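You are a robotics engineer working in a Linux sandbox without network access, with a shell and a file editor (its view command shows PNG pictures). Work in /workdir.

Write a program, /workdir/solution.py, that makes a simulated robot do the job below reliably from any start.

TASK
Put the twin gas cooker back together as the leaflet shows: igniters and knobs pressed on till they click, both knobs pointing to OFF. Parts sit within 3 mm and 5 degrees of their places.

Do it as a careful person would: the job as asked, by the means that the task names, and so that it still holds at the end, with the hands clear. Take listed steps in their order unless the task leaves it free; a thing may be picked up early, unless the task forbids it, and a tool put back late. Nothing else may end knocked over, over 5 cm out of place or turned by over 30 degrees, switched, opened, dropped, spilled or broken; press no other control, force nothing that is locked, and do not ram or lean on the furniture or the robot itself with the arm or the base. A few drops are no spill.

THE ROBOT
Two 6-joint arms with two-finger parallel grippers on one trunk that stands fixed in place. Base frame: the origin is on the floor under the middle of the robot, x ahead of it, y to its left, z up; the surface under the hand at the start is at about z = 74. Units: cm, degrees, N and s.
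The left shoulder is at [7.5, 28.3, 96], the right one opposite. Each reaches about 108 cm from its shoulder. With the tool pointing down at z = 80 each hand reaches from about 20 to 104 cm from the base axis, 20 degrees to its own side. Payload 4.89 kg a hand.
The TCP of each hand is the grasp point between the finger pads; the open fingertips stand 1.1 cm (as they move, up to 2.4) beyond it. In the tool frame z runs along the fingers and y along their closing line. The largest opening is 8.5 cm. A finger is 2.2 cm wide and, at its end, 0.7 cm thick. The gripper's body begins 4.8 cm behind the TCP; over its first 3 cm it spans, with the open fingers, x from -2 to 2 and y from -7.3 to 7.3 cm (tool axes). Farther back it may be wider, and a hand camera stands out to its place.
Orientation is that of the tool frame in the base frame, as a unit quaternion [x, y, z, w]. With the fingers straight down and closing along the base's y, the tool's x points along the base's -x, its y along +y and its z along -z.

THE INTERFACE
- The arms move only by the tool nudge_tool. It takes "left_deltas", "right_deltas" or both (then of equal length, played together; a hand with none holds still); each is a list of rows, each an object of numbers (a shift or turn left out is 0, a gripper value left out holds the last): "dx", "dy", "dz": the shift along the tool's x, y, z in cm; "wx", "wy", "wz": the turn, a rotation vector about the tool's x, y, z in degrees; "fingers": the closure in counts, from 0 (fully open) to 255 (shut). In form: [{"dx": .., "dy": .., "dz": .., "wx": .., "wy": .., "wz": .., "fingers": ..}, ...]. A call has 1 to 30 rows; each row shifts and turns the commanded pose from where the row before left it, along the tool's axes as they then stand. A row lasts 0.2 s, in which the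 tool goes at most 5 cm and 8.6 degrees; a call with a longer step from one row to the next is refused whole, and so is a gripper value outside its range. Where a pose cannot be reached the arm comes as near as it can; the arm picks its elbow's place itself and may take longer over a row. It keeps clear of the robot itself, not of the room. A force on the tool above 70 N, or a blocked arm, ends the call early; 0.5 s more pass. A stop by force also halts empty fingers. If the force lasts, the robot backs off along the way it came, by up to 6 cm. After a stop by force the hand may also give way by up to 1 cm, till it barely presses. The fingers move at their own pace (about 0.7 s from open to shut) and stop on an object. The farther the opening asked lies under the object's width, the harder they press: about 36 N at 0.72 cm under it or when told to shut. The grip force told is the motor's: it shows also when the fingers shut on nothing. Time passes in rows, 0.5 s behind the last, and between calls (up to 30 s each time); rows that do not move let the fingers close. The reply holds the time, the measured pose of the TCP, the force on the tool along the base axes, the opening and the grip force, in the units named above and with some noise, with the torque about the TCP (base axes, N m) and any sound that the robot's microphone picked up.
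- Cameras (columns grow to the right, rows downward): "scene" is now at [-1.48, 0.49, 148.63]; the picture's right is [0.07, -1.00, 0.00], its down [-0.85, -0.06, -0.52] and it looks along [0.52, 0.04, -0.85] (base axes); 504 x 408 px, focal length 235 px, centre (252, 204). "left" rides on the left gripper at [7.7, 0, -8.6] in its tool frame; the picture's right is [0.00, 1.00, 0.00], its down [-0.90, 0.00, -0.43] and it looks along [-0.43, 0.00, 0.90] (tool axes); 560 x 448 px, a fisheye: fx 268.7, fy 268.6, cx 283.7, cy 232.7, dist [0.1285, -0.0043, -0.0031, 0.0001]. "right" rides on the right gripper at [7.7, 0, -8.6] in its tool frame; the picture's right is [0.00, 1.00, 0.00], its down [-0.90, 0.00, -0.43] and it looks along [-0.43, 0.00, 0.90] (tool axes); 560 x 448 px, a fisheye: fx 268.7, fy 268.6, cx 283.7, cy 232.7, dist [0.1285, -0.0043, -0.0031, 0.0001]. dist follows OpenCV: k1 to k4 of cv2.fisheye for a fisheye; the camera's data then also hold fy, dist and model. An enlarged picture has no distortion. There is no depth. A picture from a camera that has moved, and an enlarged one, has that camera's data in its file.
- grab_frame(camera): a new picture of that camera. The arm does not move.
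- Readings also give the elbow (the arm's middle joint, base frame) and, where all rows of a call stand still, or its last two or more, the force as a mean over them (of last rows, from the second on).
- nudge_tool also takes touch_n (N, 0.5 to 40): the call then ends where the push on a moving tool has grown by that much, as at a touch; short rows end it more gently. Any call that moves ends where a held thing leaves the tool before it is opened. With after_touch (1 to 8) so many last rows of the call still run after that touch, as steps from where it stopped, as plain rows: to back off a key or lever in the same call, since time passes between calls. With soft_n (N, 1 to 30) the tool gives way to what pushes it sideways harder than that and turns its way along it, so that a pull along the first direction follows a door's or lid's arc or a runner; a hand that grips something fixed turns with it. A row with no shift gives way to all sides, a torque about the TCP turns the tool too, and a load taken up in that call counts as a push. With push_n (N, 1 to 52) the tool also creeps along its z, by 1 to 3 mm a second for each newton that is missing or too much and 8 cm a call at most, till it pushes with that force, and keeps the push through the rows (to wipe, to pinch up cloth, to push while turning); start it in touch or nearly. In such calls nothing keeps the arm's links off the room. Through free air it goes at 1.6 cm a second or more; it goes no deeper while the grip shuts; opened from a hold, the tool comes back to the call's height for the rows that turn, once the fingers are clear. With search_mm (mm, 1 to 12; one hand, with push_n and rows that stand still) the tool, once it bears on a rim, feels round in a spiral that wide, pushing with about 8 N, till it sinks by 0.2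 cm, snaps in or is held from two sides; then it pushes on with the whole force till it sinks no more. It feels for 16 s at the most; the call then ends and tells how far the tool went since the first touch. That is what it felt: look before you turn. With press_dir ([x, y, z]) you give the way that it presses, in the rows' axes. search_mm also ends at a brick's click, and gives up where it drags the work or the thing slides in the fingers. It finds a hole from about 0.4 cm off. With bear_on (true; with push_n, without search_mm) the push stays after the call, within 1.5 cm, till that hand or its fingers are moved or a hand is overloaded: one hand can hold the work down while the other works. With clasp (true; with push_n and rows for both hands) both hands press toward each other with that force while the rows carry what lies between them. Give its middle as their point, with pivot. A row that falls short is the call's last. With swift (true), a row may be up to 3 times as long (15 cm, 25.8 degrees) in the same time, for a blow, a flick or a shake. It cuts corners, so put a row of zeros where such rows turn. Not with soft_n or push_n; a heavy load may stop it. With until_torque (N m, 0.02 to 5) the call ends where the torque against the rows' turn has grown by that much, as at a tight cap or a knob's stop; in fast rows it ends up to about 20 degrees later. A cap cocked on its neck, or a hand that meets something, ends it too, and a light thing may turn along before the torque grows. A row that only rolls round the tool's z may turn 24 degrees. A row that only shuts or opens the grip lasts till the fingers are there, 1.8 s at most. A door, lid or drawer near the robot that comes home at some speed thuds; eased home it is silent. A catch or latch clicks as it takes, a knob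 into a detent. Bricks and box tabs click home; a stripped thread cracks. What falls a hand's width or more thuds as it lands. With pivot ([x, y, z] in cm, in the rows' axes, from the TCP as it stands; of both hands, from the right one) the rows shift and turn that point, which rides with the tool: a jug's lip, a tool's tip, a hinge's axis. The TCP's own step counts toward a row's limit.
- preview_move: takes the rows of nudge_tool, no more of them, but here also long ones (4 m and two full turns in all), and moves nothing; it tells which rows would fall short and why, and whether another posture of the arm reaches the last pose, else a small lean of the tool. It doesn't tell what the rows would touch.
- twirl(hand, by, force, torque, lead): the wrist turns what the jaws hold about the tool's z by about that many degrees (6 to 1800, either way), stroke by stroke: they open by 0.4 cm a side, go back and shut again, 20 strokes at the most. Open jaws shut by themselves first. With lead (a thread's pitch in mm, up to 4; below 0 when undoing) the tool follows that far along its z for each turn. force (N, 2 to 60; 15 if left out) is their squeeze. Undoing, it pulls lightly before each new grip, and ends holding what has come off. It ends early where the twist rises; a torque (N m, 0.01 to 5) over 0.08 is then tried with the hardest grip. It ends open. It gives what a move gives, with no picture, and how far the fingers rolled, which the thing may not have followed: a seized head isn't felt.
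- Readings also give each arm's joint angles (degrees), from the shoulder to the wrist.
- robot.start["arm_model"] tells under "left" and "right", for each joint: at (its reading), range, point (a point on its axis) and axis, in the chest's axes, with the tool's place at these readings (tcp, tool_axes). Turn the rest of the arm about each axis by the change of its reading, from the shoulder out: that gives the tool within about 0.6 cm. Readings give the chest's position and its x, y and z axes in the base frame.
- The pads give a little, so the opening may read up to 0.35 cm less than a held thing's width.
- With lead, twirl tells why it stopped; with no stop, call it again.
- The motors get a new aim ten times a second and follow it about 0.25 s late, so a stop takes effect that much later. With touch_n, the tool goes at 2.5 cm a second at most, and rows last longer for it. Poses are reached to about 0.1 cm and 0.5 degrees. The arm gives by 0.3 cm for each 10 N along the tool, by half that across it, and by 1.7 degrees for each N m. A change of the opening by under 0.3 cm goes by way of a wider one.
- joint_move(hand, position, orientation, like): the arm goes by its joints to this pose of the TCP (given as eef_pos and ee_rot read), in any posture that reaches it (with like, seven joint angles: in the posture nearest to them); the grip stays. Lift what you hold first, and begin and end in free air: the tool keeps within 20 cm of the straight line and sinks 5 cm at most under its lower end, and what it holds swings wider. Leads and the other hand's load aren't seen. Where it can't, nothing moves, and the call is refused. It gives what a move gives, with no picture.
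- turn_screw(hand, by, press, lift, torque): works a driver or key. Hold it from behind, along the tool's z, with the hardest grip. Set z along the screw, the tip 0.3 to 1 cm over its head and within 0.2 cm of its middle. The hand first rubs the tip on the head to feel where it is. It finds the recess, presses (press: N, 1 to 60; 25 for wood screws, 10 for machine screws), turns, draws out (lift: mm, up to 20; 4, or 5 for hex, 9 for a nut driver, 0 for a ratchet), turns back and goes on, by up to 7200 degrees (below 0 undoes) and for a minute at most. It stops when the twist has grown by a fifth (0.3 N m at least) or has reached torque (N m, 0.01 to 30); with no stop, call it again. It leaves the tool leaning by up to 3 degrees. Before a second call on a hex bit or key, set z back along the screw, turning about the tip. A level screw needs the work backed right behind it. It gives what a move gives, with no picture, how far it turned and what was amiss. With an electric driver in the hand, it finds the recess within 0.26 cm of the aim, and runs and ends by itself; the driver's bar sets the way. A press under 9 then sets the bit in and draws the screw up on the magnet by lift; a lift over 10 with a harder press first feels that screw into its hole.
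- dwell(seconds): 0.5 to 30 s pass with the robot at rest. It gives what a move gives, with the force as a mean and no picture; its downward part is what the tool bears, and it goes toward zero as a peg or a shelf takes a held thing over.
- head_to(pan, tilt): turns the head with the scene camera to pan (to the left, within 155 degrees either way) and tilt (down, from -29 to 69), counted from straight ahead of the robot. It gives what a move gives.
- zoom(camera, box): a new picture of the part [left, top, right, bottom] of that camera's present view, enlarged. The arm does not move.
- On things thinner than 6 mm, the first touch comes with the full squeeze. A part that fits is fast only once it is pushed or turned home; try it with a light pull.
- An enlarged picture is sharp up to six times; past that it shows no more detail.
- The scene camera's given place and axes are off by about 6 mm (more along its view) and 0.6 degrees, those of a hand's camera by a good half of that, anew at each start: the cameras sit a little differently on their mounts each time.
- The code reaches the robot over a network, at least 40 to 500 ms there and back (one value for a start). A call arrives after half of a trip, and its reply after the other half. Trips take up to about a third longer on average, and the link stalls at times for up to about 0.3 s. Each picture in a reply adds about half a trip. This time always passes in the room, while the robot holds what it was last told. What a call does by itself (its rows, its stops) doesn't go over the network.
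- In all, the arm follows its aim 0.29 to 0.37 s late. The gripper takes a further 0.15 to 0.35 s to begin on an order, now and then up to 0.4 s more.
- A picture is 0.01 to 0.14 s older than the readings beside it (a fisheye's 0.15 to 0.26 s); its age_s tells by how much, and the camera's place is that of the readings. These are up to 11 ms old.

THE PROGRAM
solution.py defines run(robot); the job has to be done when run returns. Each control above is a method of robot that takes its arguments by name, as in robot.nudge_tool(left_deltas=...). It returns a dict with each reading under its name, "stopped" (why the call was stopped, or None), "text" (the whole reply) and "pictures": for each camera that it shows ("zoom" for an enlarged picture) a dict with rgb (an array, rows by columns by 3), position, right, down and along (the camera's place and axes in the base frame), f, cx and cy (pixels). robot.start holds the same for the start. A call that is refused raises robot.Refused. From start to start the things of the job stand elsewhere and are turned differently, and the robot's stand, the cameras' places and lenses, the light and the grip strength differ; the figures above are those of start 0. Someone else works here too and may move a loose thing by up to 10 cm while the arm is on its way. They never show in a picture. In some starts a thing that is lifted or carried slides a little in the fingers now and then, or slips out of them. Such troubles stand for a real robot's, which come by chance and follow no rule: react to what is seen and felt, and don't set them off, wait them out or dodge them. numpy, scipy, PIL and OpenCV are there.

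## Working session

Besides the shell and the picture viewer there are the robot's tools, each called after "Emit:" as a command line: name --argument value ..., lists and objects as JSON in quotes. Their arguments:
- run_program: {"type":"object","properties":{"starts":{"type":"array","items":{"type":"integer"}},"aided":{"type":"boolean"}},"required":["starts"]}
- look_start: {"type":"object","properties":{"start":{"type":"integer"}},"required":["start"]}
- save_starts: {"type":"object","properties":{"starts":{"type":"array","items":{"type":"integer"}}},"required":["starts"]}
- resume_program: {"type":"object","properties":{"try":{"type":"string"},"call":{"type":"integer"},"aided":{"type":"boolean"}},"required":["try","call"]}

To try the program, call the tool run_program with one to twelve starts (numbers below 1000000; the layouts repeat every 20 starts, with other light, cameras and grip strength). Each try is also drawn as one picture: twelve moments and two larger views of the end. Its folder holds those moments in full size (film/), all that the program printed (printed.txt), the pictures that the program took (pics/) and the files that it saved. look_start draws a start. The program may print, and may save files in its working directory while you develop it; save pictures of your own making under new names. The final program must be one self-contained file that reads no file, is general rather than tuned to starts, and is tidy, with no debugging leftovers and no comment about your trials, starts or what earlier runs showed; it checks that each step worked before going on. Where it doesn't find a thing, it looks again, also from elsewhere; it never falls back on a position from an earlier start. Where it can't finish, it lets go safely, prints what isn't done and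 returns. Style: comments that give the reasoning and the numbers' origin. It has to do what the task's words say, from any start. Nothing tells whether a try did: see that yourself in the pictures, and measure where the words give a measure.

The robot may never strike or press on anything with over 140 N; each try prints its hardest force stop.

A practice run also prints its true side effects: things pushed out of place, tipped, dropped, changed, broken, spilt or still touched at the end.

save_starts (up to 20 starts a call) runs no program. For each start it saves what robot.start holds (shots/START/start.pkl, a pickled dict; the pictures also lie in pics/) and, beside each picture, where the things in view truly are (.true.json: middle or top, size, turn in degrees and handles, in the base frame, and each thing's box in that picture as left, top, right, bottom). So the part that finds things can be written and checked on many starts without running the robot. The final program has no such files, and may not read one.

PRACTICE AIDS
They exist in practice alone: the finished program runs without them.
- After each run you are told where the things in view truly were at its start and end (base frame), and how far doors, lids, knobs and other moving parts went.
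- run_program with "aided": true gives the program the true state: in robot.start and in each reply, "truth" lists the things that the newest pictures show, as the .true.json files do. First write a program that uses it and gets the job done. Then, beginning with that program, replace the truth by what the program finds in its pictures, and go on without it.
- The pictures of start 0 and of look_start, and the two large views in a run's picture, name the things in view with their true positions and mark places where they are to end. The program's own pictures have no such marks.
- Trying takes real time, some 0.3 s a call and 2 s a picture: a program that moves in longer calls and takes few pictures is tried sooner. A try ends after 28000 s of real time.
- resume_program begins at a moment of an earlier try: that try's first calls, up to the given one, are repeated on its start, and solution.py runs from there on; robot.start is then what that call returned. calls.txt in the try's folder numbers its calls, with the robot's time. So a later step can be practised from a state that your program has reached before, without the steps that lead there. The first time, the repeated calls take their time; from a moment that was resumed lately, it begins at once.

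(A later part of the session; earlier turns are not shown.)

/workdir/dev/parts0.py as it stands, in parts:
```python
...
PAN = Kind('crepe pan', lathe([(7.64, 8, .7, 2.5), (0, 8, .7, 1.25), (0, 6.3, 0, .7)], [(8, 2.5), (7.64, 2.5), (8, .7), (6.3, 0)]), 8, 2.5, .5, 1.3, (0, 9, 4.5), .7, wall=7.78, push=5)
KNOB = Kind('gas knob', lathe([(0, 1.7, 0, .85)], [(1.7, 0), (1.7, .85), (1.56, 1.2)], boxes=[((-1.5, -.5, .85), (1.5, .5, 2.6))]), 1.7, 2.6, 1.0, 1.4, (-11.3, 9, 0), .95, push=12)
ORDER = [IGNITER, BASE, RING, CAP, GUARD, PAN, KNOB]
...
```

```bash
cd /workdir/runs/010_start201; grep -E -A22 "^== (knob|guard) -1" log.txt | cut -c1-230 | head -75
```

```text
== guard -1 right score 2.39 yaws -15 27
above r t 299.6 [64.13, -37.72, 85.22] yaw -15 F [-0.7, 0.2, -1.1] T [0.04, -0.03, 0.0] w 1.83 0.1  []
   truth pre [66.0, -31.4, 76.6] -8.0 0 [74.0, 79.2]
down r t 303.9 [64.49, -37.76, 79.44] yaw -15 F [-0.1, -0.7, 0.1] T [-0.03, -0.02, 0.01] w 1.83 0.0  []
grip r t 305.3 [64.49, -37.76, 79.44] yaw -15 F [0.6, 0.4, 0.3] T [0.01, -0.09, -0.01] w 0.42 38.5  []
   truth grip [66.0, -31.4, 76.6] -7.0 0 [74.0, 79.2]
lift r t 307.1 [64.57, -37.77, 81.57] yaw -15 F [0.3, -0.7, 2.5] T [-0.04, -0.02, -0.03] w 0.0 31.6  []
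   truth lift [66.1, -31.4, 76.6] -6.0 0 [74.0, 79.2]
over r t 308.4 [64.52, -37.73, 81.96] yaw -15 F [1.2, -0.3, -0.4] T [0.03, 0.07, -0.02] w 0.0 33.7 stopped in row 3 (right hand): the held thing left the tool; the commanded pose  []
lost r t 310.2 [64.48, -37.69, 82.01] yaw -15 F [-0.5, 0.3, 0.0] T [-0.03, 0.03, 0.01] w 0.0 33.8  []
   truth  [53.2, 20.3, 80.2] 40.0 0 [79.0, 81.4]
   truth  [53.2, 20.3, 81.6] -160.0 0 [80.8, 82.5]
   truth  [53.3, 20.3, 82.5] 75.0 0 [81.9, 83.0]
   truth  [38.4, 56.4, 76.6] -47.0 0 [74.0, 79.2]
   truth  [58.4, 52.9, 75.2] -84.0 0 [74.0, 76.5]
   truth  [52.2, 2.3, 80.2] -137.0 0 [79.0, 81.4]
   truth  [52.2, 2.3, 81.6] 127.0 0 [80.8, 82.5]
   truth  [52.3, 2.4, 82.5] 10.0 0 [81.9, 83.0]
   truth  [66.1, -31.4, 76.6] -6.0 0 [74.0, 79.2]
   truth  [38.7, -36.8, 75.2] 5.0 0 [74.0, 76.5]
   truth  [52.4, 6.6, 80.7] 85.0 0 [79.1, 82.2]
   truth  [31.8, -6.0, 75.3] -1.0 0 [74.0, 76.6]
   truth  [53.0, 16.0, 80.6] 39.0 0 [79.0, 82.1]
--
== guard -1 right score 2.39 yaws -15 27
above r t 327.0 [64.51, -37.77, 84.93] yaw -15 F [-0.5, 0.1, 0.6] T [0.03, -0.03, 0.02] w 1.94 0.0  []
   truth pre [66.1, -31.4, 76.6] -6.0 0 [74.0, 79.2]
down r t 331.3 [64.46, -37.79, 79.41] yaw -15 F [-1.0, 0.5, 0.8] T [0.02, 0.0, 0.0] w 1.94 0.1  []
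grip r t 332.9 [64.46, -37.79, 79.41] yaw -15 F [-1.3, 0.3, 0.9] T [0.0, 0.03, 0.0] w 0.34 37.6  []
   truth grip [65.9, -31.4, 76.6] -4.0 0 [74.0, 79.2]
lift r t 334.7 [64.55, -37.78, 81.45] yaw -15 F [0.3, -0.2, -2.7] T [-0.14, 0.02, 0.02] w 0.34 37.8  []
   truth lift [66.0, -31.4, 78.6] -4.0 0 [76.0, 81.3]
over r t 343.0 [55.2, -3.61, 86.12] yaw 27 F [0.0, -0.7, -2.3] T [-0.09, -0.05, 0.01] w 0.34 37.2  []
   truth over [52.0, 2.1, 83.3] 38.0 0 [80.7, 85.9]
touch -0.01 r t 346.9 [55.46, -3.34, 84.4] yaw 27 F [-0.6, 0.4, -1.9] T [-0.09, -0.08, 0.03] w 0.34 37.8 stopped in row 8 (right hand): the force on the tool changed by as much as was a []
push -0.02 r t 348.5 [55.48, -3.33, 84.38] yaw 27 F [-0.3, -0.6, 1.2] T [-0.12, -0.03, 0.01] w 0.34 37.4  []
open r t 349.9 [55.48, -3.34, 84.19] yaw 27 F [-1.8, 0.7, 0.8] T [-0.01, 0.01, 0.0] w 1.21 0.0  []
   truth end [52.3, 2.4, 81.6] 38.0 0 [79.0, 84.2]
== guard 1 left score 2.60 yaws 60 -3
above l t 361.7 [32.36, 59.51, 85.13] yaw 60 F [-1.1, -0.1, 0.7] T [0.0, -0.04, 0.0] w 1.88 0.1  []
   truth pre [38.4, 56.4, 76.6] -47.0 0 [74.0, 79.2]
down l t 366.0 [32.48, 59.78, 79.36] yaw 60 F [-0.1, -0.1, 0.1] T [0.0, 0.0, -0.03] w 1.88 0.1  []
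grip l t 367.6 [32.48, 59.79, 79.37] yaw 60 F [0.3, 0.3, 0.2] T [0.07, 0.04, -0.02] w 0.47 39.0  []
   truth grip [38.2, 56.7, 76.6] -45.0 0 [74.0, 79.2]
lift l t 369.4 [32.49, 59.8, 81.26] yaw 60 F [-0.9, -0.2, -2.2] T [0.06, 0.11, 0.01] w 0.47 39.2  []
   truth lift [38.2, 56.7, 78.5] -45.0 0 [75.8, 81.1]
over l t 376.1 [53.57, 27.24, 86.08] yaw -3 F [-0.3, -0.2, -1.7] T [0.1, 0.03, 0.03] w 0.47 39.1  []
--
== knob -1 right score 0.37 yaws 89 -3
above r t 457.8 [31.47, -5.81, 82.54] yaw 89 F [-0.2, -0.5, -0.3] T [0.01, -0.05, 0.0] w 2.6 0.1  []
   truth pre [31.8, -6.0, 75.3] -1.0 0 [74.0, 76.6]
down r t 461.6 [31.74, -5.99, 77.89] yaw 89 F [0.0, -0.1, -0.3] T [-0.02, 0.0, -0.02] w 2.6 0.0  []
grip r t 462.9 [31.74, -5.99, 77.88] yaw 89 F [0.6, 0.1, -0.1] T [-0.02, -0.01, 0.03] w 1.0 41.6  []
   truth grip [31.8, -6.0, 75.3] -1.0 0 [74.0, 76.6]
lift r t 464.8 [31.72, -6.01, 80.05] yaw 89 F [0.8, -0.4, -0.4] T [-0.01, -0.02, 0.0] w 1.0 41.5  []
   truth lift [31.7, -6.1, 77.5] -1.0 0 [76.2, 78.8]
over r t 469.8 [40.95, 2.91, 85.07] yaw -3 F [0.2, -0.9, -0.6] T [0.02, 0.0, -0.01] w 1.0 41.4  []
   truth over [40.9, 2.9, 82.5] -93.0 0 [81.2, 83.8]
touch 0.24 r t 473.9 [41.01, 2.86, 83.11] yaw -3 F [-0.5, -2.5, -0.5] T [0.02, 0.03, 0.03] w 1.0 42.2 stopped in row 8 (right hand): the force on the tool changed by as much as was a ['heard: snap']
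push 0.24 r t 475.4 [41.01, 2.85, 83.11] yaw -3 F [-0.5, -0.2, 11.3] T [-0.03, 0.07, -0.01] w 1.0 41.9  []
open r t 477.2 [41.01, 2.85, 83.11] yaw -3 F [-0.5, 0.3, 0.3] T [0.02, 0.0, -0.02] w 1.89 0.1  []
   truth end [41.0, 2.9, 80.5] -93.0 0 [79.2, 81.8]
== knob 1 left score -0.23 yaws 100 -3
above l t 489.3 [32.29, 3.92, 82.62] yaw 100 F [0.1, 0.0, 1.0] T [-0.02, 0.02, 0.02] w 2.6 0.0  []
   truth pre [32.6, 3.8, 75.3] 10.0 0 [74.0, 76.6]
down l t 493.1 [32.55, 3.76, 77.82] yaw 100 F [-0.7, 1.2, 0.4] T [0.01, -0.03, -0.02] w 2.6 0.1  []
grip l t 494.6 [32.55, 3.76, 77.83] yaw 100 F [-0.3, 0.4, 0.3] T [0.0, 0.01, 0.0] w 1.01 41.6  []
   truth grip [32.5, 3.8, 75.3] 10.0 1 [74.0, 76.6]
lift l t 496.5 [32.6, 3.63, 79.8] yaw 100 F [0.2, 0.0, -0.4] T [-0.01, 0.0, 0.02] w 1.01 41.9  []
   truth lift [32.6, 3.7, 77.3] 10.0 1 [76.0, 78.6]
over l t 501.9 [41.82, 20.81, 85.16] yaw -3 F [-0.8, 0.8, -0.9] T [0.0, 0.01, 0.02] w 1.01 42.3  []
```

View /workdir/runs/010_start201/film.png

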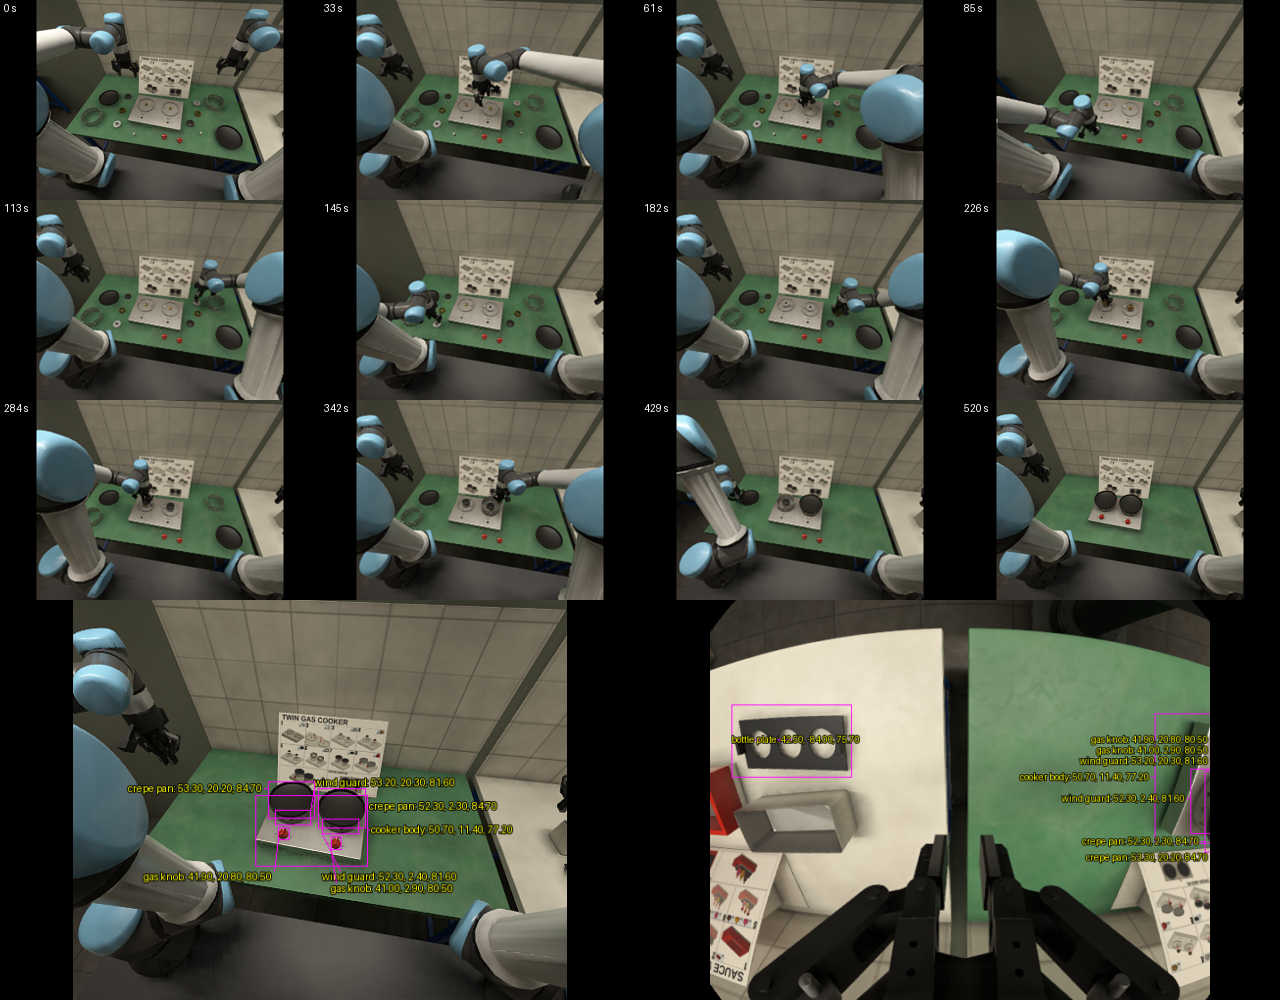

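```bash
cd /workdir/runs/010_start201; grep -E "^(==|touch|push|search)|truth end" log.txt | sed -E 's/stopped in row ([0-9]+).*was a/stop\1/; s/ t [0-9.]+ \[[^]]*\] yaw [-0-9]+//; s/T \[[^]]*\]//' | cut -c1-120; cd /workdir/dev; sed -i 's/(-11.3, 9, 0), .95, push=12/(-11.3, 9, .2), .75, push=12/' parts0.py; cat eng.py parts0.py arm.py job0.py > ../solution.py
```

```text
== igniter -1 right score 0.80 yaws 15 42
touch 0.88 r F [1.4, 0.2, 0.3]  w 1.49 41.7 stop5 []
push 0.85 r F [-1.0, -1.7, 11.8]  w 1.49 41.8  []
search 0.08 r F [1.0, 0.2, 1.7]  w 1.49 41.6 stopped in row 4 (right hand): it sank and bears again, or is held from two
   truth end [52.4, 6.6, 80.7] 85.0 0 [79.1, 82.2]
== igniter 1 left score 1.05 yaws -15 -3
touch 0.73 l F [0.5, -1.4, 0.9]  w 1.46 42.0 stop5s []
push 0.02 l F [0.6, -3.3, 2.5]  w 1.46 41.7  ['heard: snap']
   truth end [53.0, 16.0, 80.6] 39.0 0 [79.0, 82.1]
== base -1 right score 1.24 yaws 60 42
touch -0.04 r F [0.2, -0.2, 0.4]  w 4.97 40.0 stopped in row 11 (right hand): the force on the tool changed by as much a
push -0.05 r F [0.0, -1.6, 4.5]  w 4.97 40.4  []
   truth end [52.2, 2.3, 80.2] -136.0 0 [79.0, 81.4]
== base 1 left score 1.62 yaws -15 -48
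touch 0.19 l F [0.0, -0.9, -1.1]  w 5.23 41.4 stop10 []
push -0.06 l F [-1.0, -0.4, 4.6]  w 5.23 41.5  []
   truth end [53.2, 20.3, 80.2] 40.0 0 [79.0, 81.4]
== ring -1 right score 1.24 yaws 15 42
touch 0.37 r F [-0.5, 0.2, -0.9]  w 4.75 41.7 stop6 []
push 0.01 r F [-2.1, -2.6, 8.9]  w 4.75 41.3  []
   truth end [52.1, 2.3, 81.6] 127.0 0 [80.8, 82.5]
== ring 1 left score 1.62 yaws 15 -33
== ring 1 left score 1.52 yaws -15 -33
touch -0.00 l F [0.3, -0.6, 0.8]  w 4.79 41.6 stop7s []
push -0.01 l F [-1.5, -0.1, 5.0]  w 4.79 41.0  []
   truth end [53.2, 20.4, 81.6] -160.0 0 [80.8, 82.5]
== cap -1 right score 1.40 yaws 60 27
touch 0.33 r F [-0.2, -0.2, -1.5]  w 5.37 41.8 stop6 []
push -0.02 r F [-2.6, -2.0, 7.6]  w 5.37 41.4  []
   truth end [52.3, 2.4, 82.5] 10.0 0 [81.9, 83.0]
== cap 1 left score 1.73 yaws 15 -33
touch -0.07 l F [-0.6, -0.1, 0.3]  w 5.37 41.6 stop7s []
push -0.07 l F [-0.3, 0.3, 6.1]  w 5.37 40.5  []
   truth end [53.3, 20.3, 82.5] 75.0 0 [81.9, 83.0]
== guard -1 right score 2.39 yaws -15 27
== guard -1 right score 2.39 yaws -15 27
touch -0.01 r F [-0.6, 0.4, -1.9]  w 0.34 37.8 stop8 []
push -0.02 r F [-0.3, -0.6, 1.2]  w 0.34 37.4  []
   truth end [52.3, 2.4, 81.6] 38.0 0 [79.0, 84.2]
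== guard 1 left score 2.60 yaws 60 -3
touch -0.07 l F [-0.3, 0.6, -1.8]  w 0.47 39.3 stop8s []
push -0.08 l F [-1.2, -0.1, 6.2]  w 0.47 38.7  []
   truth end [53.2, 20.4, 81.6] -108.0 0 [79.0, 84.2]
== pan -1 right score 1.59 yaws -30 27
touch -0.12 r F [-0.1, 0.3, -1.9]  w 0.36 38.5 stop8 []
push -0.11 r F [-0.8, 0.4, 2.8]  w 0.36 38.3  []
   truth end [52.3, 2.3, 84.7] 61.0 0 [83.5, 86.0]
== pan 1 left score 1.76 yaws 45 -3
touch -0.11 l F [-0.6, 0.1, -4.2]  w 0.43 39.8 stop9s []
push -0.11 l F [-0.3, -1.7, 2.2]  w 0.43 39.0  []
   truth end [53.3, 20.2, 84.7] -129.0 0 [83.5, 86.0]
== knob -1 right score 0.37 yaws 89 -3
touch 0.24 r F [-0.5, -2.5, -0.5]  w 1.0 42.2 stop8 ['heard: snap']
push 0.24 r F [-0.5, -0.2, 11.3]  w 1.0 41.9  []
   truth end [41.0, 2.9, 80.5] -93.0 0 [79.2, 81.8]
== knob 1 left score -0.23 yaws 100 -3
touch 0.28 l F [0.6, -1.2, -1.8]  w 1.01 41.3 stop7s ['heard: snap']
push 0.28 l F [0.8, 0.8, 10.2]  w 1.01 41.1  []
search 0.27 l F [0.1, 1.3, 0.5]  w 1.01 41.8 stopped in row 4 (left hand): it sank and bears again, or is held from two 
   truth end [41.9, 20.8, 80.5] -93.0 0 [79.2, 81.8]
```

Emit:
run_program --starts '[202,203,204,205,207,208,210,212,214,216,218,219]' --aided true

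```text
start 202: the program ran to its end; ended at 170 s after 75 calls; force stops 0; side effects: none; picture: runs/011_start202/film.png
truly, at the start (base frame, cm): cooker body middle [53.1, 9.4, 77.2], turned -91.0 degrees; burner base middle [46.6, 39.6, 75.2], turned -95.0 degrees; flame ring middle [54.6, 35.9, 74.8], turned -84.0 degrees; burner cap middle [66.6, 41.2, 74.6], turned 84.0 degrees; wind guard middle [34.9, 53.2, 76.6], turned 20.0 degrees; crepe pan middle [57.4, 59.4, 75.2], turned -92.0 degrees; burner base middle [37.5, -24.7, 75.2], turned 140.0 degrees; flame ring middle [58.6, -14.5, 74.8], turned -163.0 degrees; burner cap middle [33.3, -8.7, 74.6], turned -113.0 degrees; wind guard middle [62.7, -29.3, 76.6], turned -122.0 degrees; crepe pan middle [39.2, -38.3, 75.2], turned 93.0 degrees; spark igniter middle [29.7, 31.8, 75.5], turned -17.0 degrees; gas knob middle [40.6, 33.1, 75.3], turned -102.0 degrees; spark igniter middle [35.9, 32.7, 75.5], turned -86.0 degrees; gas knob middle [31.3, 14.1, 75.3], turned -35.0 degrees; leaflet middle [77.9, 10.0, 87.3], turned -90.0 degrees
truly, at the end (base frame, cm): cooker body middle [53.1, 9.4, 77.2], turned -91.0 degrees; burner base middle [46.6, 39.6, 75.2], turned -95.0 degrees; flame ring middle [54.6, 35.9, 74.8], turned -84.0 degrees; burner cap middle [66.6, 41.2, 74.6], turned 84.0 degrees; wind guard middle [34.9, 53.2, 76.6], turned 20.0 degrees; crepe pan middle [57.4, 59.4, 75.2], turned -92.0 degrees; burner base middle [37.5, -24.7, 75.2], turned 140.0 degrees; flame ring middle [58.6, -14.5, 74.8], turned -163.0 degrees; burner cap middle [33.3, -8.7, 74.6], turned -113.0 degrees; wind guard middle [62.7, -29.3, 76.6], turned -122.0 degrees; crepe pan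 middle [39.2, -38.3, 75.2], turned 93.0 degrees; spark igniter middle [29.7, 31.8, 75.5], turned -17.0 degrees; gas knob middle [40.6, 33.1, 75.3], turned -102.0 degrees; spark igniter middle [35.9, 32.7, 75.5], turned -86.0 degrees; gas knob middle [31.3, 14.1, 75.3], turned -35.0 degrees; bottle plate middle [42.5, -84.0, 75.7], turned -94.0 degrees
bad grip igniter 0.0
bad grip igniter 0.0
bad grip igniter 0.0
bad grip igniter 0.0
bad grip igniter 0.0
gave up attempts spark igniter

start 203: the program ran to its end; ended at 526 s after 258 calls; force stops 0; side effects: none; picture: runs/011_start203/film.png
truly, at the start (base frame, cm): cooker body middle [60.0, 7.6, 77.2], turned -89.0 degrees; burner base middle [41.6, 18.2, 75.2], turned -22.0 degrees; flame ring middle [40.5, 29.1, 74.8], turned 173.0 degrees; burner cap middle [64.8, 32.8, 74.6], turned -43.0 degrees; wind guard middle [48.0, 43.0, 76.6], turned -89.0 degrees; crepe pan middle [69.1, 49.2, 75.2], turned -157.0 degrees; burner base middle [39.9, -4.0, 75.2], turned 91.0 degrees; flame ring middle [61.7, -22.5, 74.8], turned -135.0 degrees; burner cap middle [52.2, -19.4, 74.6], turned -161.0 degrees; wind guard middle [77.7, -38.4, 76.6], turned -27.0 degrees; crepe pan middle [50.2, -40.3, 75.2], turned 93.0 degrees; spark igniter middle [50.3, 31.2, 75.5], turned -141.0 degrees; gas knob middle [41.9, 10.8, 75.3], turned -52.0 degrees; spark igniter middle [45.8, 32.5, 75.5], turned 89.0 degrees; gas knob middle [43.1, -21.0, 75.3], turned -168.0 degrees; leaflet middle [87.1, 4.0, 87.3], turned -87.0 degrees
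truly, at the end (base frame, cm): cooker body middle [60.0, 7.6, 77.2], turned -89.0 degrees; wind guard middle [61.9, 16.7, 81.6], turned -119.0 degrees; crepe pan middle [61.9, 16.7, 84.7], turned 170.0 degrees; wind guard middle [62.2, -1.3, 81.6], turned 5.0 degrees; crepe pan middle [62.2, -1.4, 84.7], turned 139.0 degrees; gas knob middle [50.5, 16.5, 80.5], turned -89.0 degrees; gas knob middle [50.9, -1.5, 80.5], turned -89.0 degrees
search base -0.03
slide ring [-0.01  0.01  0.42] 0
slide pan [0.47 0.13 0.1 ] 0

start 204: the program ran to its end; ended at 475 s after 254 calls; force stops 0; side effects: none; picture: runs/011_start204/film.png
truly, at the start (base frame, cm): cooker body middle [62.5, 15.0, 77.2], turned -90.0 degrees; burner base middle [66.3, 41.8, 75.2], turned -56.0 degrees; flame ring middle [76.0, 41.4, 74.8], turned -176.0 degrees; burner cap middle [43.6, 27.4, 74.6], turned 49.0 degrees; wind guard middle [45.2, 57.5, 76.6], turned -97.0 degrees; crepe pan middle [68.6, 60.3, 75.2], turned 152.0 degrees; burner base middle [59.8, -7.8, 75.2], turned -93.0 degrees; flame ring middle [52.3, -11.6, 74.8], turned 24.0 degrees; burner cap middle [43.2, 2.2, 74.6], turned 154.0 degrees; wind guard middle [74.8, -20.7, 76.6], turned -121.0 degrees; crepe pan middle [51.2, -32.8, 75.2], turned -72.0 degrees; spark igniter middle [51.2, -19.6, 75.5], turned 144.0 degrees; gas knob middle [39.9, 19.7, 75.3], turned 168.0 degrees; spark igniter middle [43.5, 39.5, 75.5], turned -131.0 degrees; gas knob middle [45.4, -6.8, 75.3], turned -2.0 degrees; leaflet middle [87.9, 15.0, 87.3], turned -90.0 degrees
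truly, at the end (base frame, cm): cooker body middle [62.5, 15.0, 77.2], turned -90.0 degrees; wind guard middle [64.5, 24.0, 81.6], turned -144.0 degrees; crepe pan middle [64.6, 24.0, 84.7], turned 107.0 degrees; wind guard middle [64.4, 6.0, 81.6], turned -107.0 degrees; crepe pan middle [64.6, 6.0, 84.7], turned -42.0 degrees; gas knob middle [53.2, 24.0, 80.5], turned -90.0 degrees; gas knob middle [53.2, 6.0, 80.6], turned -90.0 degrees; bottle plate middle [52.5, -79.0, 75.7], turned -94.0 degrees
slide guard [-0.24 -0.04  0.09] 0
slide guard [0.16 0.07 0.14] 1
slide pan [0.06 0.16 0.21] 1

start 205: the program ran to its end; ended at 588 s after 320 calls; force stops 1, the hardest at 78 N; side effects: none; picture: runs/011_start205/film.png
truly, at the start (base frame, cm): cooker body middle [62.5, -5.0, 77.2], turned -90.0 degrees; burner base middle [43.4, -4.9, 75.2], turned 128.0 degrees; flame ring middle [61.2, 18.2, 74.8], turned -108.0 degrees; burner cap middle [72.3, 22.8, 74.6], turned 91.0 degrees; wind guard middle [48.6, 34.6, 76.6], turned -95.0 degrees; crepe pan middle [76.5, 35.3, 75.2], turned 178.0 degrees; burner base middle [42.5, -30.1, 75.2], turned -45.0 degrees; flame ring middle [70.1, -31.8, 74.8], turned -167.0 degrees; burner cap middle [50.9, -28.7, 74.6], turned -95.0 degrees; wind guard middle [83.1, -48.0, 76.6], turned -78.0 degrees; crepe pan middle [49.7, -46.0, 75.2], turned -18.0 degrees; spark igniter middle [53.9, 23.2, 75.5], turned 92.0 degrees; gas knob middle [42.8, 6.6, 75.3], turned 11.0 degrees; spark igniter middle [44.1, 11.4, 75.5], turned 128.0 degrees; gas knob middle [62.9, -31.7, 75.3], turned -168.0 degrees; leaflet middle [87.9, -5.0, 87.3], turned -90.0 degrees
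truly, at the end (base frame, cm): cooker body middle [63.3, -3.2, 77.2], turned -90.0 degrees; wind guard middle [64.6, 4.2, 82.1], turned -121.0 degrees; crepe pan middle [64.4, 3.9, 85.2], turned 151.0 degrees; wind guard middle [65.3, -12.1, 81.6], turned -62.0 degrees; crepe pan middle [64.8, -13.7, 85.4], turned 40.0 degrees; gas knob middle [42.8, 6.6, 75.3], turned 11.0 degrees; gas knob middle [53.3, -14.1, 80.4], turned -90.0 degrees
search base -0.02
slide guard [0.08 0.03 0.19] 1
LOST pan from [ 50. -46.  74.] at [ 61. -24.  87.] to (array([ 55.9, -30.6,  74. ]), 0)
slide pan [-0.28 -0.1   0.25] 1
search pan 0.37
not seated pan [0.3  0.2  0.65] 7
slide pan [-0.44  0.23  1.04] 7
not seated pan [-0.1   0.    0.45] 4
not seated knob [ 0.  -0.2 -0.1] 4
slide knob [ 0.02 -0.1   0.  ] 2
not seated knob [ 0.  -0.1 -0.1] 4
slide knob [-0.03 -0.01 -0.09] 2
not seated knob [ 0.1 -0.1 -0.1] 4
not seated knob [ 0.  -0.1 -0.1] 4
slide knob [ 0.07  0.1  -0.03] 2
not seated knob [ 0.1 -0.1 -0.1] 4
gave up attempts gas knob

start 207: the program ran to its end; ended at 321 s after 160 calls; force stops 0; side effects: none; picture: runs/011_start207/film.png
truly, at the start (base frame, cm): cooker body middle [47.2, 9.9, 77.2], turned -90.0 degrees; burner base middle [43.8, 33.1, 75.2], turned 4.0 degrees; flame ring middle [27.6, 34.3, 74.8], turned -24.0 degrees; burner cap middle [52.8, 33.6, 74.6], turned 103.0 degrees; wind guard middle [35.5, 50.9, 76.6], turned -68.0 degrees; crepe pan middle [56.7, 52.1, 75.2], turned 12.0 degrees; burner base middle [56.0, -14.5, 75.2], turned -63.0 degrees; flame ring middle [26.3, -16.5, 74.8], turned 157.0 degrees; burner cap middle [37.3, -17.8, 74.6], turned -74.0 degrees; wind guard middle [57.6, -29.9, 76.6], turned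 25.0 degrees; crepe pan middle [36.5, -34.2, 75.2], turned 174.0 degrees; spark igniter middle [44.7, 39.5, 75.5], turned -24.0 degrees; gas knob middle [30.0, 10.5, 75.3], turned -96.0 degrees; spark igniter middle [30.4, 19.8, 75.5], turned 135.0 degrees; gas knob middle [27.6, -9.6, 75.3], turned -5.0 degrees; leaflet middle [72.0, 12.7, 87.3], turned -90.0 degrees
truly, at the end (base frame, cm): cooker body middle [47.2, 9.9, 77.2], turned -90.0 degrees; burner base middle [49.1, 18.9, 80.2], turned -116.0 degrees; flame ring middle [27.6, 34.3, 74.8], turned -24.0 degrees; burner cap middle [52.8, 33.6, 74.6], turned 103.0 degrees; wind guard middle [35.5, 50.9, 76.6], turned -68.0 degrees; crepe pan middle [56.7, 52.1, 75.2], turned 12.0 degrees; burner base middle [49.2, 0.9, 80.2], turned -78.0 degrees; flame ring middle [49.2, 0.9, 81.6], turned 158.0 degrees; burner cap middle [37.3, -17.8, 74.6], turned -74.0 degrees; wind guard middle [57.6, -29.9, 76.6], turned 25.0 degrees; crepe pan middle [36.5, -34.2, 75.2], turned 174.0 degrees; spark igniter middle [49.2, 14.6, 80.6], turned -70.0 degrees; gas knob middle [30.0, 10.5, 75.3], turned -96.0 degrees; spark igniter middle [49.2, 5.2, 80.7], turned 105.0 degrees; gas knob middle [27.6, -9.6, 75.3], turned -5.0 degrees; water pan middle [52.0, -84.5, 78.2], turned -87.0 degrees
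search base -0.01
bad grip ring 0.0
bad grip ring 0.0
bad grip ring 0.0
bad grip ring 0.01
bad grip ring 0.0
gave up attempts flame ring

start 208: the program ran to its end; ended at 273 s after 126 calls; force stops 0; side effects: none; picture: runs/011_start208/film.png
truly, at the start (base frame, cm): cooker body middle [51.8, 11.7, 77.2], turned -87.0 degrees; burner base middle [27.5, 39.3, 75.2], turned 81.0 degrees; flame ring middle [37.0, 36.8, 74.8], turned 179.0 degrees; burner cap middle [51.4, 36.0, 74.6], turned -64.0 degrees; wind guard middle [36.6, 59.9, 76.6], turned 109.0 degrees; crepe pan middle [57.7, 52.2, 75.2], turned -167.0 degrees; burner base middle [54.1, -13.2, 75.2], turned 155.0 degrees; flame ring middle [62.0, -16.6, 74.8], turned -104.0 degrees; burner cap middle [38.3, -12.5, 74.6], turned 146.0 degrees; wind guard middle [71.9, -36.1, 76.6], turned -48.0 degrees; crepe pan middle [42.3, -33.5, 75.2], turned 67.0 degrees; spark igniter middle [44.0, 37.1, 75.5], turned 42.0 degrees; gas knob middle [32.5, 10.3, 75.3], turned 100.0 degrees; spark igniter middle [45.1, -12.5, 75.5], turned 87.0 degrees; gas knob middle [32.0, 27.9, 75.3], turned -99.0 degrees; leaflet middle [77.1, 10.4, 87.3], turned -89.0 degrees
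truly, at the end (base frame, cm): cooker body middle [51.8, 11.7, 77.2], turned -87.0 degrees; burner base middle [27.5, 39.3, 75.2], turned 81.0 degrees; flame ring middle [37.0, 36.8, 74.8], turned 179.0 degrees; burner cap middle [51.4, 36.0, 74.6], turned -64.0 degrees; wind guard middle [36.6, 59.9, 76.6], turned 109.0 degrees; crepe pan middle [57.7, 52.2, 75.2], turned -167.0 degrees; burner base middle [54.2, 2.8, 80.2], turned 143.0 degrees; flame ring middle [62.0, -16.6, 74.8], turned -104.0 degrees; burner cap middle [38.3, -12.5, 74.6], turned 146.0 degrees; wind guard middle [71.9, -36.1, 76.6], turned -48.0 degrees; crepe pan middle [42.3, -33.5, 75.2], turned 67.0 degrees; spark igniter middle [53.5, 16.5, 80.6], turned 28.0 degrees; gas knob middle [32.5, 10.3, 75.3], turned 100.0 degrees; spark igniter middle [54.0, 7.1, 80.7], turned 100.0 degrees; gas knob middle [32.0, 27.9, 75.3], turned -99.0 degrees; bottle plate middle [42.5, -84.0, 75.7], turned -94.0 degrees
search igniter 0.13
bad grip base 0.0
bad grip base 0.01
bad grip base 0.05
bad grip base 0.0
bad grip base 0.0
gave up attempts burner base

start 210: the program ran to its end; ended at 568 s after 302 calls; force stops 0; side effects: none; picture: runs/011_start210/film.png
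truly, at the start (base frame, cm): cooker body middle [63.4, -0.5, 77.2], turned -89.0 degrees; burner base middle [51.1, 23.6, 75.2], turned -100.0 degrees; flame ring middle [67.5, 24.8, 74.8], turned 107.0 degrees; burner cap middle [75.5, 28.6, 74.6], turned -102.0 degrees; wind guard middle [42.8, 45.4, 76.6], turned 140.0 degrees; crepe pan middle [65.0, 43.6, 75.2], turned 171.0 degrees; burner base middle [53.6, -27.8, 75.2], turned 9.0 degrees; flame ring middle [71.8, -26.1, 74.8], turned -18.0 degrees; burner cap middle [43.7, -14.1, 74.6], turned 45.0 degrees; wind guard middle [73.6, -42.0, 76.6], turned 64.0 degrees; crepe pan middle [44.0, -44.6, 75.2], turned -62.0 degrees; spark igniter middle [59.5, -24.6, 75.5], turned 88.0 degrees; gas knob middle [40.3, 10.9, 75.3], turned 39.0 degrees; spark igniter middle [45.8, 29.3, 75.5], turned 158.0 degrees; gas knob middle [43.4, 2.2, 75.3], turned 83.0 degrees; leaflet middle [87.9, 0.0, 87.3], turned -90.0 degrees
truly, at the end (base frame, cm): cooker body middle [63.4, -0.5, 77.2], turned -89.0 degrees; burner base middle [65.3, 8.5, 80.2], turned -99.0 degrees; wind guard middle [65.2, 8.6, 81.6], turned 83.0 degrees; crepe pan middle [65.4, 8.5, 84.7], turned 132.0 degrees; wind guard middle [65.6, -9.5, 81.6], turned 95.0 degrees; crepe pan middle [65.6, -9.6, 84.7], turned 5.0 degrees; gas knob middle [54.0, 8.4, 80.5], turned -89.0 degrees; gas knob middle [54.2, -9.6, 80.5], turned -89.0 degrees
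LOST cap from [76. 29. 74.] at [68. 28. 84.] to (array([75.2, 27.1, 74. ]), 0)
slide guard [-0.22  0.01  0.2 ] 1
LOST pan from [ 44. -45.  74.] at [ 44. -45.  76.] to (array([ 43.6, -44.4,  74. ]), 0)
LOST pan from [ 44. -44.  74.] at [ 45. -42.  85.] to (array([ 42.9, -45.1,  74. ]), 0)
slide pan [-0.34 -0.07  0.12] 0
slide pan [-0.45  0.17  0.16] 2

start 212: the program ran to its end; ended at 326 s after 160 calls; force stops 0; side effects: none; picture: runs/011_start212/film.png
truly, at the start (base frame, cm): cooker body middle [52.6, 11.6, 77.2], turned -93.0 degrees; burner base middle [45.1, 38.5, 75.2], turned -83.0 degrees; flame ring middle [32.5, 39.3, 74.8], turned 169.0 degrees; burner cap middle [57.4, 36.4, 74.6], turned -71.0 degrees; wind guard middle [40.9, 55.1, 76.6], turned 91.0 degrees; crepe pan middle [65.0, 51.0, 75.2], turned -178.0 degrees; burner base middle [42.1, -11.4, 75.2], turned 175.0 degrees; flame ring middle [62.4, -15.2, 74.8], turned -53.0 degrees; burner cap middle [45.7, -24.0, 74.6], turned -104.0 degrees; wind guard middle [59.8, -30.7, 76.6], turned -169.0 degrees; crepe pan middle [40.9, -39.2, 75.2], turned 101.0 degrees; spark igniter middle [29.6, 4.1, 75.5], turned 59.0 degrees; gas knob middle [38.0, -18.9, 75.3], turned 16.0 degrees; spark igniter middle [33.5, -6.5, 75.5], turned 76.0 degrees; gas knob middle [35.2, 28.7, 75.3], turned -180.0 degrees; leaflet middle [77.9, 10.0, 87.3], turned -90.0 degrees
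truly, at the end (base frame, cm): cooker body middle [52.6, 11.6, 77.2], turned -93.0 degrees; burner base middle [55.1, 20.4, 80.2], turned -146.0 degrees; flame ring middle [32.5, 39.3, 74.8], turned 169.0 degrees; burner cap middle [57.4, 36.4, 74.6], turned -71.0 degrees; wind guard middle [40.9, 55.1, 76.6], turned 91.0 degrees; crepe pan middle [65.0, 51.0, 75.2], turned -178.0 degrees; burner base middle [54.1, 2.5, 80.2], turned 143.0 degrees; flame ring middle [54.1, 2.5, 81.6], turned -26.0 degrees; burner cap middle [45.7, -24.0, 74.6], turned -104.0 degrees; wind guard middle [59.8, -30.7, 76.6], turned -169.0 degrees; crepe pan middle [40.9, -39.2, 75.2], turned 101.0 degrees; spark igniter middle [54.9, 16.1, 80.6], turned 102.0 degrees; gas knob middle [38.0, -18.9, 75.3], turned 16.0 degrees; spark igniter middle [54.3, 6.8, 80.7], turned 74.0 degrees; gas knob middle [35.2, 28.7, 75.3], turned -180.0 degrees; bottle plate middle [42.5, -84.0, 75.7], turned -94.0 degrees
search igniter 0.21
bad grip ring 0.0
bad grip ring 0.0
bad grip ring 0.04
bad grip ring 0.01
bad grip ring 0.0
gave up attempts flame ring

start 214: the program ran to its end; ended at 342 s after 174 calls; force stops 0; side effects: none; picture: runs/011_start214/film.png
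truly, at the start (base frame, cm): cooker body middle [47.7, 4.7, 77.2], turned -90.0 degrees; burner base middle [22.4, 9.4, 75.2], turned 9.0 degrees; flame ring middle [27.5, 27.7, 74.8], turned 68.0 degrees; burner cap middle [42.5, 31.0, 74.6], turned 41.0 degrees; wind guard middle [29.1, 47.9, 76.6], turned 155.0 degrees; crepe pan middle [53.0, 46.7, 75.2], turned -4.0 degrees; burner base middle [55.2, -25.8, 75.2], turned 143.0 degrees; flame ring middle [34.9, -23.4, 74.8], turned 145.0 degrees; burner cap middle [45.7, -26.6, 74.6], turned -158.0 degrees; wind guard middle [54.8, -43.6, 76.6], turned -49.0 degrees; crepe pan middle [28.8, -40.2, 75.2], turned -108.0 degrees; spark igniter middle [25.6, -0.3, 75.5], turned 161.0 degrees; gas knob middle [25.6, 19.5, 75.3], turned -94.0 degrees; spark igniter middle [33.8, -16.6, 75.5], turned -18.0 degrees; gas knob middle [30.3, 7.9, 75.3], turned -78.0 degrees; leaflet middle [72.8, 6.2, 87.3], turned -89.0 degrees
truly, at the end (base frame, cm): cooker body middle [47.7, 4.7, 77.2], turned -90.0 degrees; burner base middle [49.7, 13.7, 80.2], turned 9.0 degrees; flame ring middle [27.5, 27.7, 74.8], turned 68.0 degrees; burner cap middle [42.5, 31.0, 74.6], turned 41.0 degrees; wind guard middle [29.1, 47.9, 76.6], turned 155.0 degrees; crepe pan middle [53.0, 46.7, 75.2], turned -4.0 degrees; burner base middle [49.7, -4.3, 80.2], turned -171.0 degrees; flame ring middle [49.6, -4.3, 81.6], turned 160.0 degrees; burner cap middle [45.7, -26.6, 74.6], turned -158.0 degrees; wind guard middle [54.8, -43.6, 76.6], turned -49.0 degrees; crepe pan middle [28.8, -40.2, 75.2], turned -108.0 degrees; spark igniter middle [49.7, 9.4, 80.6], turned -155.0 degrees; gas knob middle [25.6, 19.5, 75.3], turned -94.0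 degrees; spark igniter middle [49.7, 0.0, 80.7], turned -37.0 degrees; gas knob middle [30.3, 7.9, 75.3], turned -78.0 degrees
LOST base from [ 55. -26.  74.] at [ 55. -26.  77.] to (array([ 55.2, -25.4,  74. ]), 0)
bad grip ring 0.0
bad grip ring 0.02
bad grip ring 0.0
bad grip ring 0.0
bad grip ring 0.02
gave up attempts flame ring

start 216: the program ran to its end; ended at 457 s after 247 calls; force stops 0; side effects: none; picture: runs/011_start216/film.png
truly, at the start (base frame, cm): cooker body middle [52.5, 0.0, 77.2], turned -90.0 degrees; burner base middle [42.4, 32.6, 75.2], turned -106.0 degrees; flame ring middle [52.3, 27.8, 74.8], turned -69.0 degrees; burner cap middle [67.9, 27.5, 74.6], turned 67.0 degrees; wind guard middle [41.0, 47.0, 76.6], turned -16.0 degrees; crepe pan middle [62.3, 44.9, 75.2], turned 48.0 degrees; burner base middle [34.0, -10.8, 75.2], turned -102.0 degrees; flame ring middle [58.6, -23.9, 74.8], turned 21.0 degrees; burner cap middle [35.3, -25.3, 74.6], turned -107.0 degrees; wind guard middle [63.2, -39.4, 76.6], turned -29.0 degrees; crepe pan middle [33.8, -45.7, 75.2], turned -124.0 degrees; spark igniter middle [47.4, -24.9, 75.5], turned 108.0 degrees; gas knob middle [31.7, 7.7, 75.3], turned 22.0 degrees; spark igniter middle [34.3, 14.8, 75.5], turned -50.0 degrees; gas knob middle [34.1, -1.0, 75.3], turned 103.0 degrees; leaflet middle [76.8, -0.9, 87.3], turned -90.0 degrees
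truly, at the end (base frame, cm): cooker body middle [52.5, 0.0, 77.2], turned -90.0 degrees; burner base middle [54.5, 9.0, 80.2], turned -117.0 degrees; flame ring middle [54.5, 9.0, 81.6], turned -99.0 degrees; burner cap middle [54.5, 8.9, 82.5], turned 82.0 degrees; wind guard middle [54.5, 9.0, 81.6], turned -73.0 degrees; crepe pan middle [62.3, 44.9, 75.2], turned 48.0 degrees; burner base middle [54.5, -9.0, 80.2], turned -71.0 degrees; flame ring middle [54.4, -9.0, 81.6], turned -24.0 degrees; burner cap middle [54.4, -9.0, 82.5], turned -96.0 degrees; wind guard middle [54.5, -8.9, 81.6], turned 2.0 degrees; crepe pan middle [33.8, -45.7, 75.2], turned -124.0 degrees; spark igniter middle [54.5, -4.7, 80.6], turned 137.0 degrees; gas knob middle [31.7, 7.7, 75.3], turned 22.0 degrees; spark igniter middle [54.5, 4.7, 80.6], turned -65.0 degrees; gas knob middle [34.1, -1.0, 75.3], turned 103.0 degrees
slide igniter [-0.04  0.19 -0.03] 1
search base -0.02
moved cap [-2.7  6.4  0. ]
slide guard [ 0.09 -0.15  0.11] 0
slide guard [-0.48  0.18  0.17] 1
bad grip pan 0.0
bad grip pan 0.01
bad grip pan 0.0
bad grip pan 0.0
bad grip pan 0.04
gave up attempts crepe pan

start 218: the program crashed; ended at 0 s after 0 calls; force stops 0; side effects: none; picture: runs/011_start218/film.png
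truly, at the start (base frame, cm): cooker body middle [67.4, -0.6, 77.2], turned -87.0 degrees; burner base middle [57.3, 23.6, 75.2], turned -116.0 degrees; flame ring middle [78.3, 25.5, 74.8], turned 16.0 degrees; burner cap middle [69.1, 23.3, 74.6], turned 63.0 degrees; wind guard middle [55.8, 47.3, 76.6], turned 68.0 degrees; crepe pan middle [81.4, 41.9, 75.2], turned 85.0 degrees; burner base middle [47.3, -9.2, 75.2], turned -143.0 degrees; flame ring middle [73.3, -26.9, 74.8], turned 136.0 degrees; burner cap middle [47.1, -22.4, 74.6], turned -60.0 degrees; wind guard middle [73.2, -43.9, 76.6], turned -101.0 degrees; crepe pan middle [50.7, -40.4, 75.2], turned -86.0 degrees; spark igniter middle [50.8, 10.4, 75.5], turned 30.0 degrees; gas knob middle [53.1, 34.6, 75.3], turned 91.0 degrees; spark igniter middle [49.0, -1.6, 75.5], turned -51.0 degrees; gas knob middle [49.6, 26.1, 75.3], turned -82.0 degrees
truly, at the end (base frame, cm): cooker body middle [67.4, -0.6, 77.2], turned -87.0 degrees; burner base middle [57.3, 23.6, 75.2], turned -116.0 degrees; flame ring middle [78.3, 25.5, 74.8], turned 16.0 degrees; burner cap middle [69.1, 23.3, 74.6], turned 63.0 degrees; wind guard middle [55.8, 47.3, 76.6], turned 68.0 degrees; crepe pan middle [81.4, 41.9, 75.2], turned 85.0 degrees; burner base middle [47.3, -9.2, 75.2], turned -143.0 degrees; flame ring middle [73.3, -26.9, 74.8], turned 136.0 degrees; burner cap middle [47.1, -22.4, 74.6], turned -60.0 degrees; wind guard middle [73.2, -43.9, 76.6], turned -101.0 degrees; crepe pan middle [50.7, -40.4, 75.2], turned -86.0 degrees; spark igniter middle [50.8, 10.4, 75.5], turned 30.0 degrees; gas knob middle [53.1, 34.6, 75.3], turned 91.0 degrees; spark igniter middle [49.0, -1.6, 75.5],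 turned -51.0 degrees; gas knob middle [49.6, 26.1, 75.3], turned -82.0 degrees
Traceback (most recent call last):
  File "solution.py", line 449, in run
    try: job.assemble()
         ~~~~~~~~~~~~^^
  File "solution.py", line 436, in assemble
    b = [t for t in T if t['name'] == 'leaflet'][0]; self.leaflet = Pose([*b['centre'][:2], 74])
        ~~~~~~~~~~~~~~~~~~~~~~~~~~~~~~~~~~~~~~~~^^^
IndexError: list index out of range

start 219: the program ran to its end; ended at 536 s after 249 calls; force stops 0; side effects: none; picture: runs/011_start219/film.png
truly, at the start (base frame, cm): cooker body middle [57.5, 0.0, 77.2], turned -90.0 degrees; burner base middle [37.6, 11.1, 75.2], turned 3.0 degrees; flame ring middle [44.9, 31.4, 74.8], turned -47.0 degrees; burner cap middle [61.6, 23.3, 74.6], turned -90.0 degrees; wind guard middle [44.6, 47.1, 76.6], turned 71.0 degrees; crepe pan middle [67.1, 42.6, 75.2], turned -75.0 degrees; burner base middle [34.9, -7.9, 75.2], turned -83.0 degrees; flame ring middle [64.1, -30.2, 74.8], turned 54.0 degrees; burner cap middle [38.0, -17.0, 74.6], turned 149.0 degrees; wind guard middle [70.4, -47.5, 76.6], turned -131.0 degrees; crepe pan middle [38.8, -41.6, 75.2], turned 51.0 degrees; spark igniter middle [38.3, 30.0, 75.5], turned 104.0 degrees; gas knob middle [35.7, 21.6, 75.3], turned 122.0 degrees; spark igniter middle [41.6, 2.2, 75.5], turned 13.0 degrees; gas knob middle [49.5, -24.0, 75.3], turned 173.0 degrees; leaflet middle [82.1, -3.5, 87.3], turned -89.0 degrees
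truly, at the end (base frame, cm): cooker body middle [57.5, 0.0, 77.2], turned -90.0 degrees; burner base middle [59.5, 9.0, 80.2], turned -11.0 degrees; flame ring middle [59.5, 9.0, 81.6], turned -76.0 degrees; burner cap middle [59.5, 8.9, 82.5], turned -46.0 degrees; wind guard middle [59.6, 9.0, 81.6], turned 12.0 degrees; crepe pan middle [67.1, 42.6, 75.2], turned -75.0 degrees; burner base middle [59.5, -9.0, 80.2], turned -66.0 degrees; flame ring middle [59.5, -9.0, 81.6], turned 84.0 degrees; burner cap middle [59.5, -9.0, 82.5], turned 164.0 degrees; wind guard middle [59.5, -9.0, 81.6], turned -86.0 degrees; crepe pan middle [36.6, -42.1, 75.2], turned 47.0 degrees; spark igniter middle [59.5, 4.7, 80.6], turned 105.0 degrees; gas knob middle [35.7, 21.6, 75.3], turned 122.0 degrees; spark igniter middle [59.5, -4.7, 80.6], turned 15.0 degrees; gas knob middle [49.5, -24.0, 75.3], turned 173.0 degrees
slide guard [-0.08 -0.11  0.17] 1
slide guard [-0.15  0.06  0.18] 1
LOST pan from [ 39. -42.  74.] at [ 39. -42.  84.] to (array([ 36.6, -42.1,  74. ]), 0)
bad grip pan 0.0
bad grip pan 0.0
bad grip pan 0.03
bad grip pan 0.01
gave up attempts crepe pan
```

```bash
cd /workdir/runs; for s in 202 207 212 216 219; do echo "--- $s"; grep -B3 -m1 "out of reach" 011_start$s/log.txt | cut -c1-420; done; echo; grep -B12 -A3 -m1 "hardest" 011_start205/log.txt | grep -v "truth  " | cut -c1-300
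```

```text
--- 202
== igniter -1 left score 0.94 yaws 15 -1
above l t 55.1 [29.74, 31.71, 83.04] yaw 15 F [0.0, -0.5, -0.2] T [0.0, -0.01, -0.01] w 3.06 0.1  []
   truth pre [29.7, 31.8, 75.5] -17.0 0 [74.0, 77.1]
down l t 58.4 [29.65, 31.71, 81.13] yaw 15 F [0.1, -0.9, 0.6] T [-0.01, 0.02, -0.02] w 3.06 0.2  ["left hand out of reach, approached as far as the arm can: row 4 (row 4: the arm would meet the robot's body; short by 0.4 cm and 0.0 degrees)"]
--- 207
open r t 204.1 [49.15, 0.82, 83.07] yaw 30 F [0.3, 0.3, 0.2] T [-0.03, -0.01, 0.01] w 5.68 0.0  []
   truth end [49.2, 0.9, 81.6] 158.0 0 [80.8, 82.5]
== ring 1 left score 1.46 yaws 15 -30
above l t 214.1 [29.15, 35.99, 83.45] yaw 13 F [-0.1, 0.1, 0.6] T [-0.02, -0.01, -0.01] w 6.38 0.0  ["left hand out of reach, approached as far as the arm can: row 11 (row 11: the arm would meet the robot's body; short by 1.2 cm and 1.0 degrees)"]
--- 212
== ring 1 left score 1.50 yaws 30 -33
above l t 215.0 [32.47, 39.17, 81.37] yaw 30 F [0.0, -1.0, 0.0] T [-0.01, 0.01, -0.01] w 6.36 0.2  []
   truth pre [32.5, 39.3, 74.8] 169.0 0 [74.0, 75.7]
down l t 217.4 [32.4, 39.18, 79.48] yaw 30 F [-0.3, -0.9, 0.3] T [-0.04, 0.0, -0.01] w 6.36 0.0  ["left hand out of reach, approached as far as the arm can: row 2 (row 2: the arm would meet the robot's body; short by 0.3 cm and 0.0 degrees)"]
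--- 216
open l t 345.0 [56.01, 15.39, 84.35] yaw -15 F [0.4, -0.1, 0.5] T [0.0, 0.03, -0.01] w 1.21 0.0  []
   truth end [54.5, 9.0, 81.6] -73.0 0 [79.0, 84.2]
== pan -1 right score 1.60 yaws -60 15
above r t 354.6 [28.24, -49.96, 83.97] yaw -56 F [1.2, 0.8, 0.0] T [-0.06, -0.02, -0.01] w 2.09 0.1  ["right hand out of reach, approached as far as the arm can: row 12 (row 12: the arm would meet the robot's body; short by 1.7 cm and 4.0 degrees)"]
--- 219
== pan -1 right score 1.64 yaws -45 15
above r t 438.1 [31.28, -47.61, 82.51] yaw -45 F [0.5, -0.4, -0.1] T [-0.01, 0.0, -0.01] w 2.05 0.0  []
   truth pre [36.6, -42.1, 75.2] 47.0 0 [74.0, 76.5]
down r t 441.5 [31.15, -47.63, 81.16] yaw -45 F [0.6, 0.2, -1.2] T [-0.01, -0.01, 0.0] w 2.05 0.1  ["right hand out of reach, approached as far as the arm can: row 3 (row 3: the arm would meet the robot's body; short by 0.4 cm and 0.0 degrees)"]

touch 0.34 l t 343.6 [66.18, 10.31, 84.82] yaw -15 F [-0.1, -0.3, -2.8] T [0.13, -0.05, -0.06] w 0.49 23.9 stopped in row 5 (left hand): the force on the tool changed by as much as was as []
push -0.09 l t 345.2 [66.16, 10.33, 84.39] yaw -15 F [-1.3, 0.6, 2.0] T [-0.04, -0.15, -0.05] w 0.49 24.5  []
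open l t 347.0 [66.15, 10.33, 84.39] yaw -15 F [0.2, 0.5, -0.2] T [-0.01, -0.01, 0.01] w 1.2 0.1  []
   truth end [64.5, 4.0, 81.6] -123.0 0 [79.0, 84.2]
== pan -1 right score 1.68 yaws -30 -0
above r t 356.9 [45.8, -52.64, 82.42] yaw -30 F [-0.7, 1.0, -0.8] T [0.01, 0.01, -0.02] w 2.07 0.1  []
   truth pre [49.7, -46.0, 75.2] -18.0 0 [74.0, 76.5]
down r t 360.8 [45.78, -52.83, 77.74] yaw -30 F [-0.3, 0.3, -0.7] T [0.0, 0.0, -0.01] w 2.07 0.1  []
grip r t 362.2 [45.78, -52.84, 77.74] yaw -30 F [-0.8, 0.3, -0.1] T [0.18, -0.13, 0.05] w 0.35 22.8  []
   truth grip [49.6, -46.2, 75.3] -18.0 0 [74.0, 76.5]
lift r t 364.6 [45.69, -53.05, 79.66] yaw -30 F [-0.6, -0.5, -3.0] T [-0.2, 0.1, -0.02] w 0.52 24.6  []
   truth lift [49.5, -46.4, 76.1] -19.0 8 [73.5, 78.7]
over r t 368.8 [60.02, -31.34, 90.91] yaw -6 F [0.3, -0.5, -0.1] T [0.02, -0.02, -0.01] w 0.0 21.3 stopped in row 17 (right hand): the force on the tool passed its limit at 78 N ( ['stops so far: 1, the hardest at 78 N']
lost r t 370.6 [59.91, -31.6, 90.79] yaw -6 F [-0.3, 0.5, -0.3] T [0.03, 0.0, 0.0] w 0.0 21.0  ['stops so far: 1, the hardest at 78 N']
```

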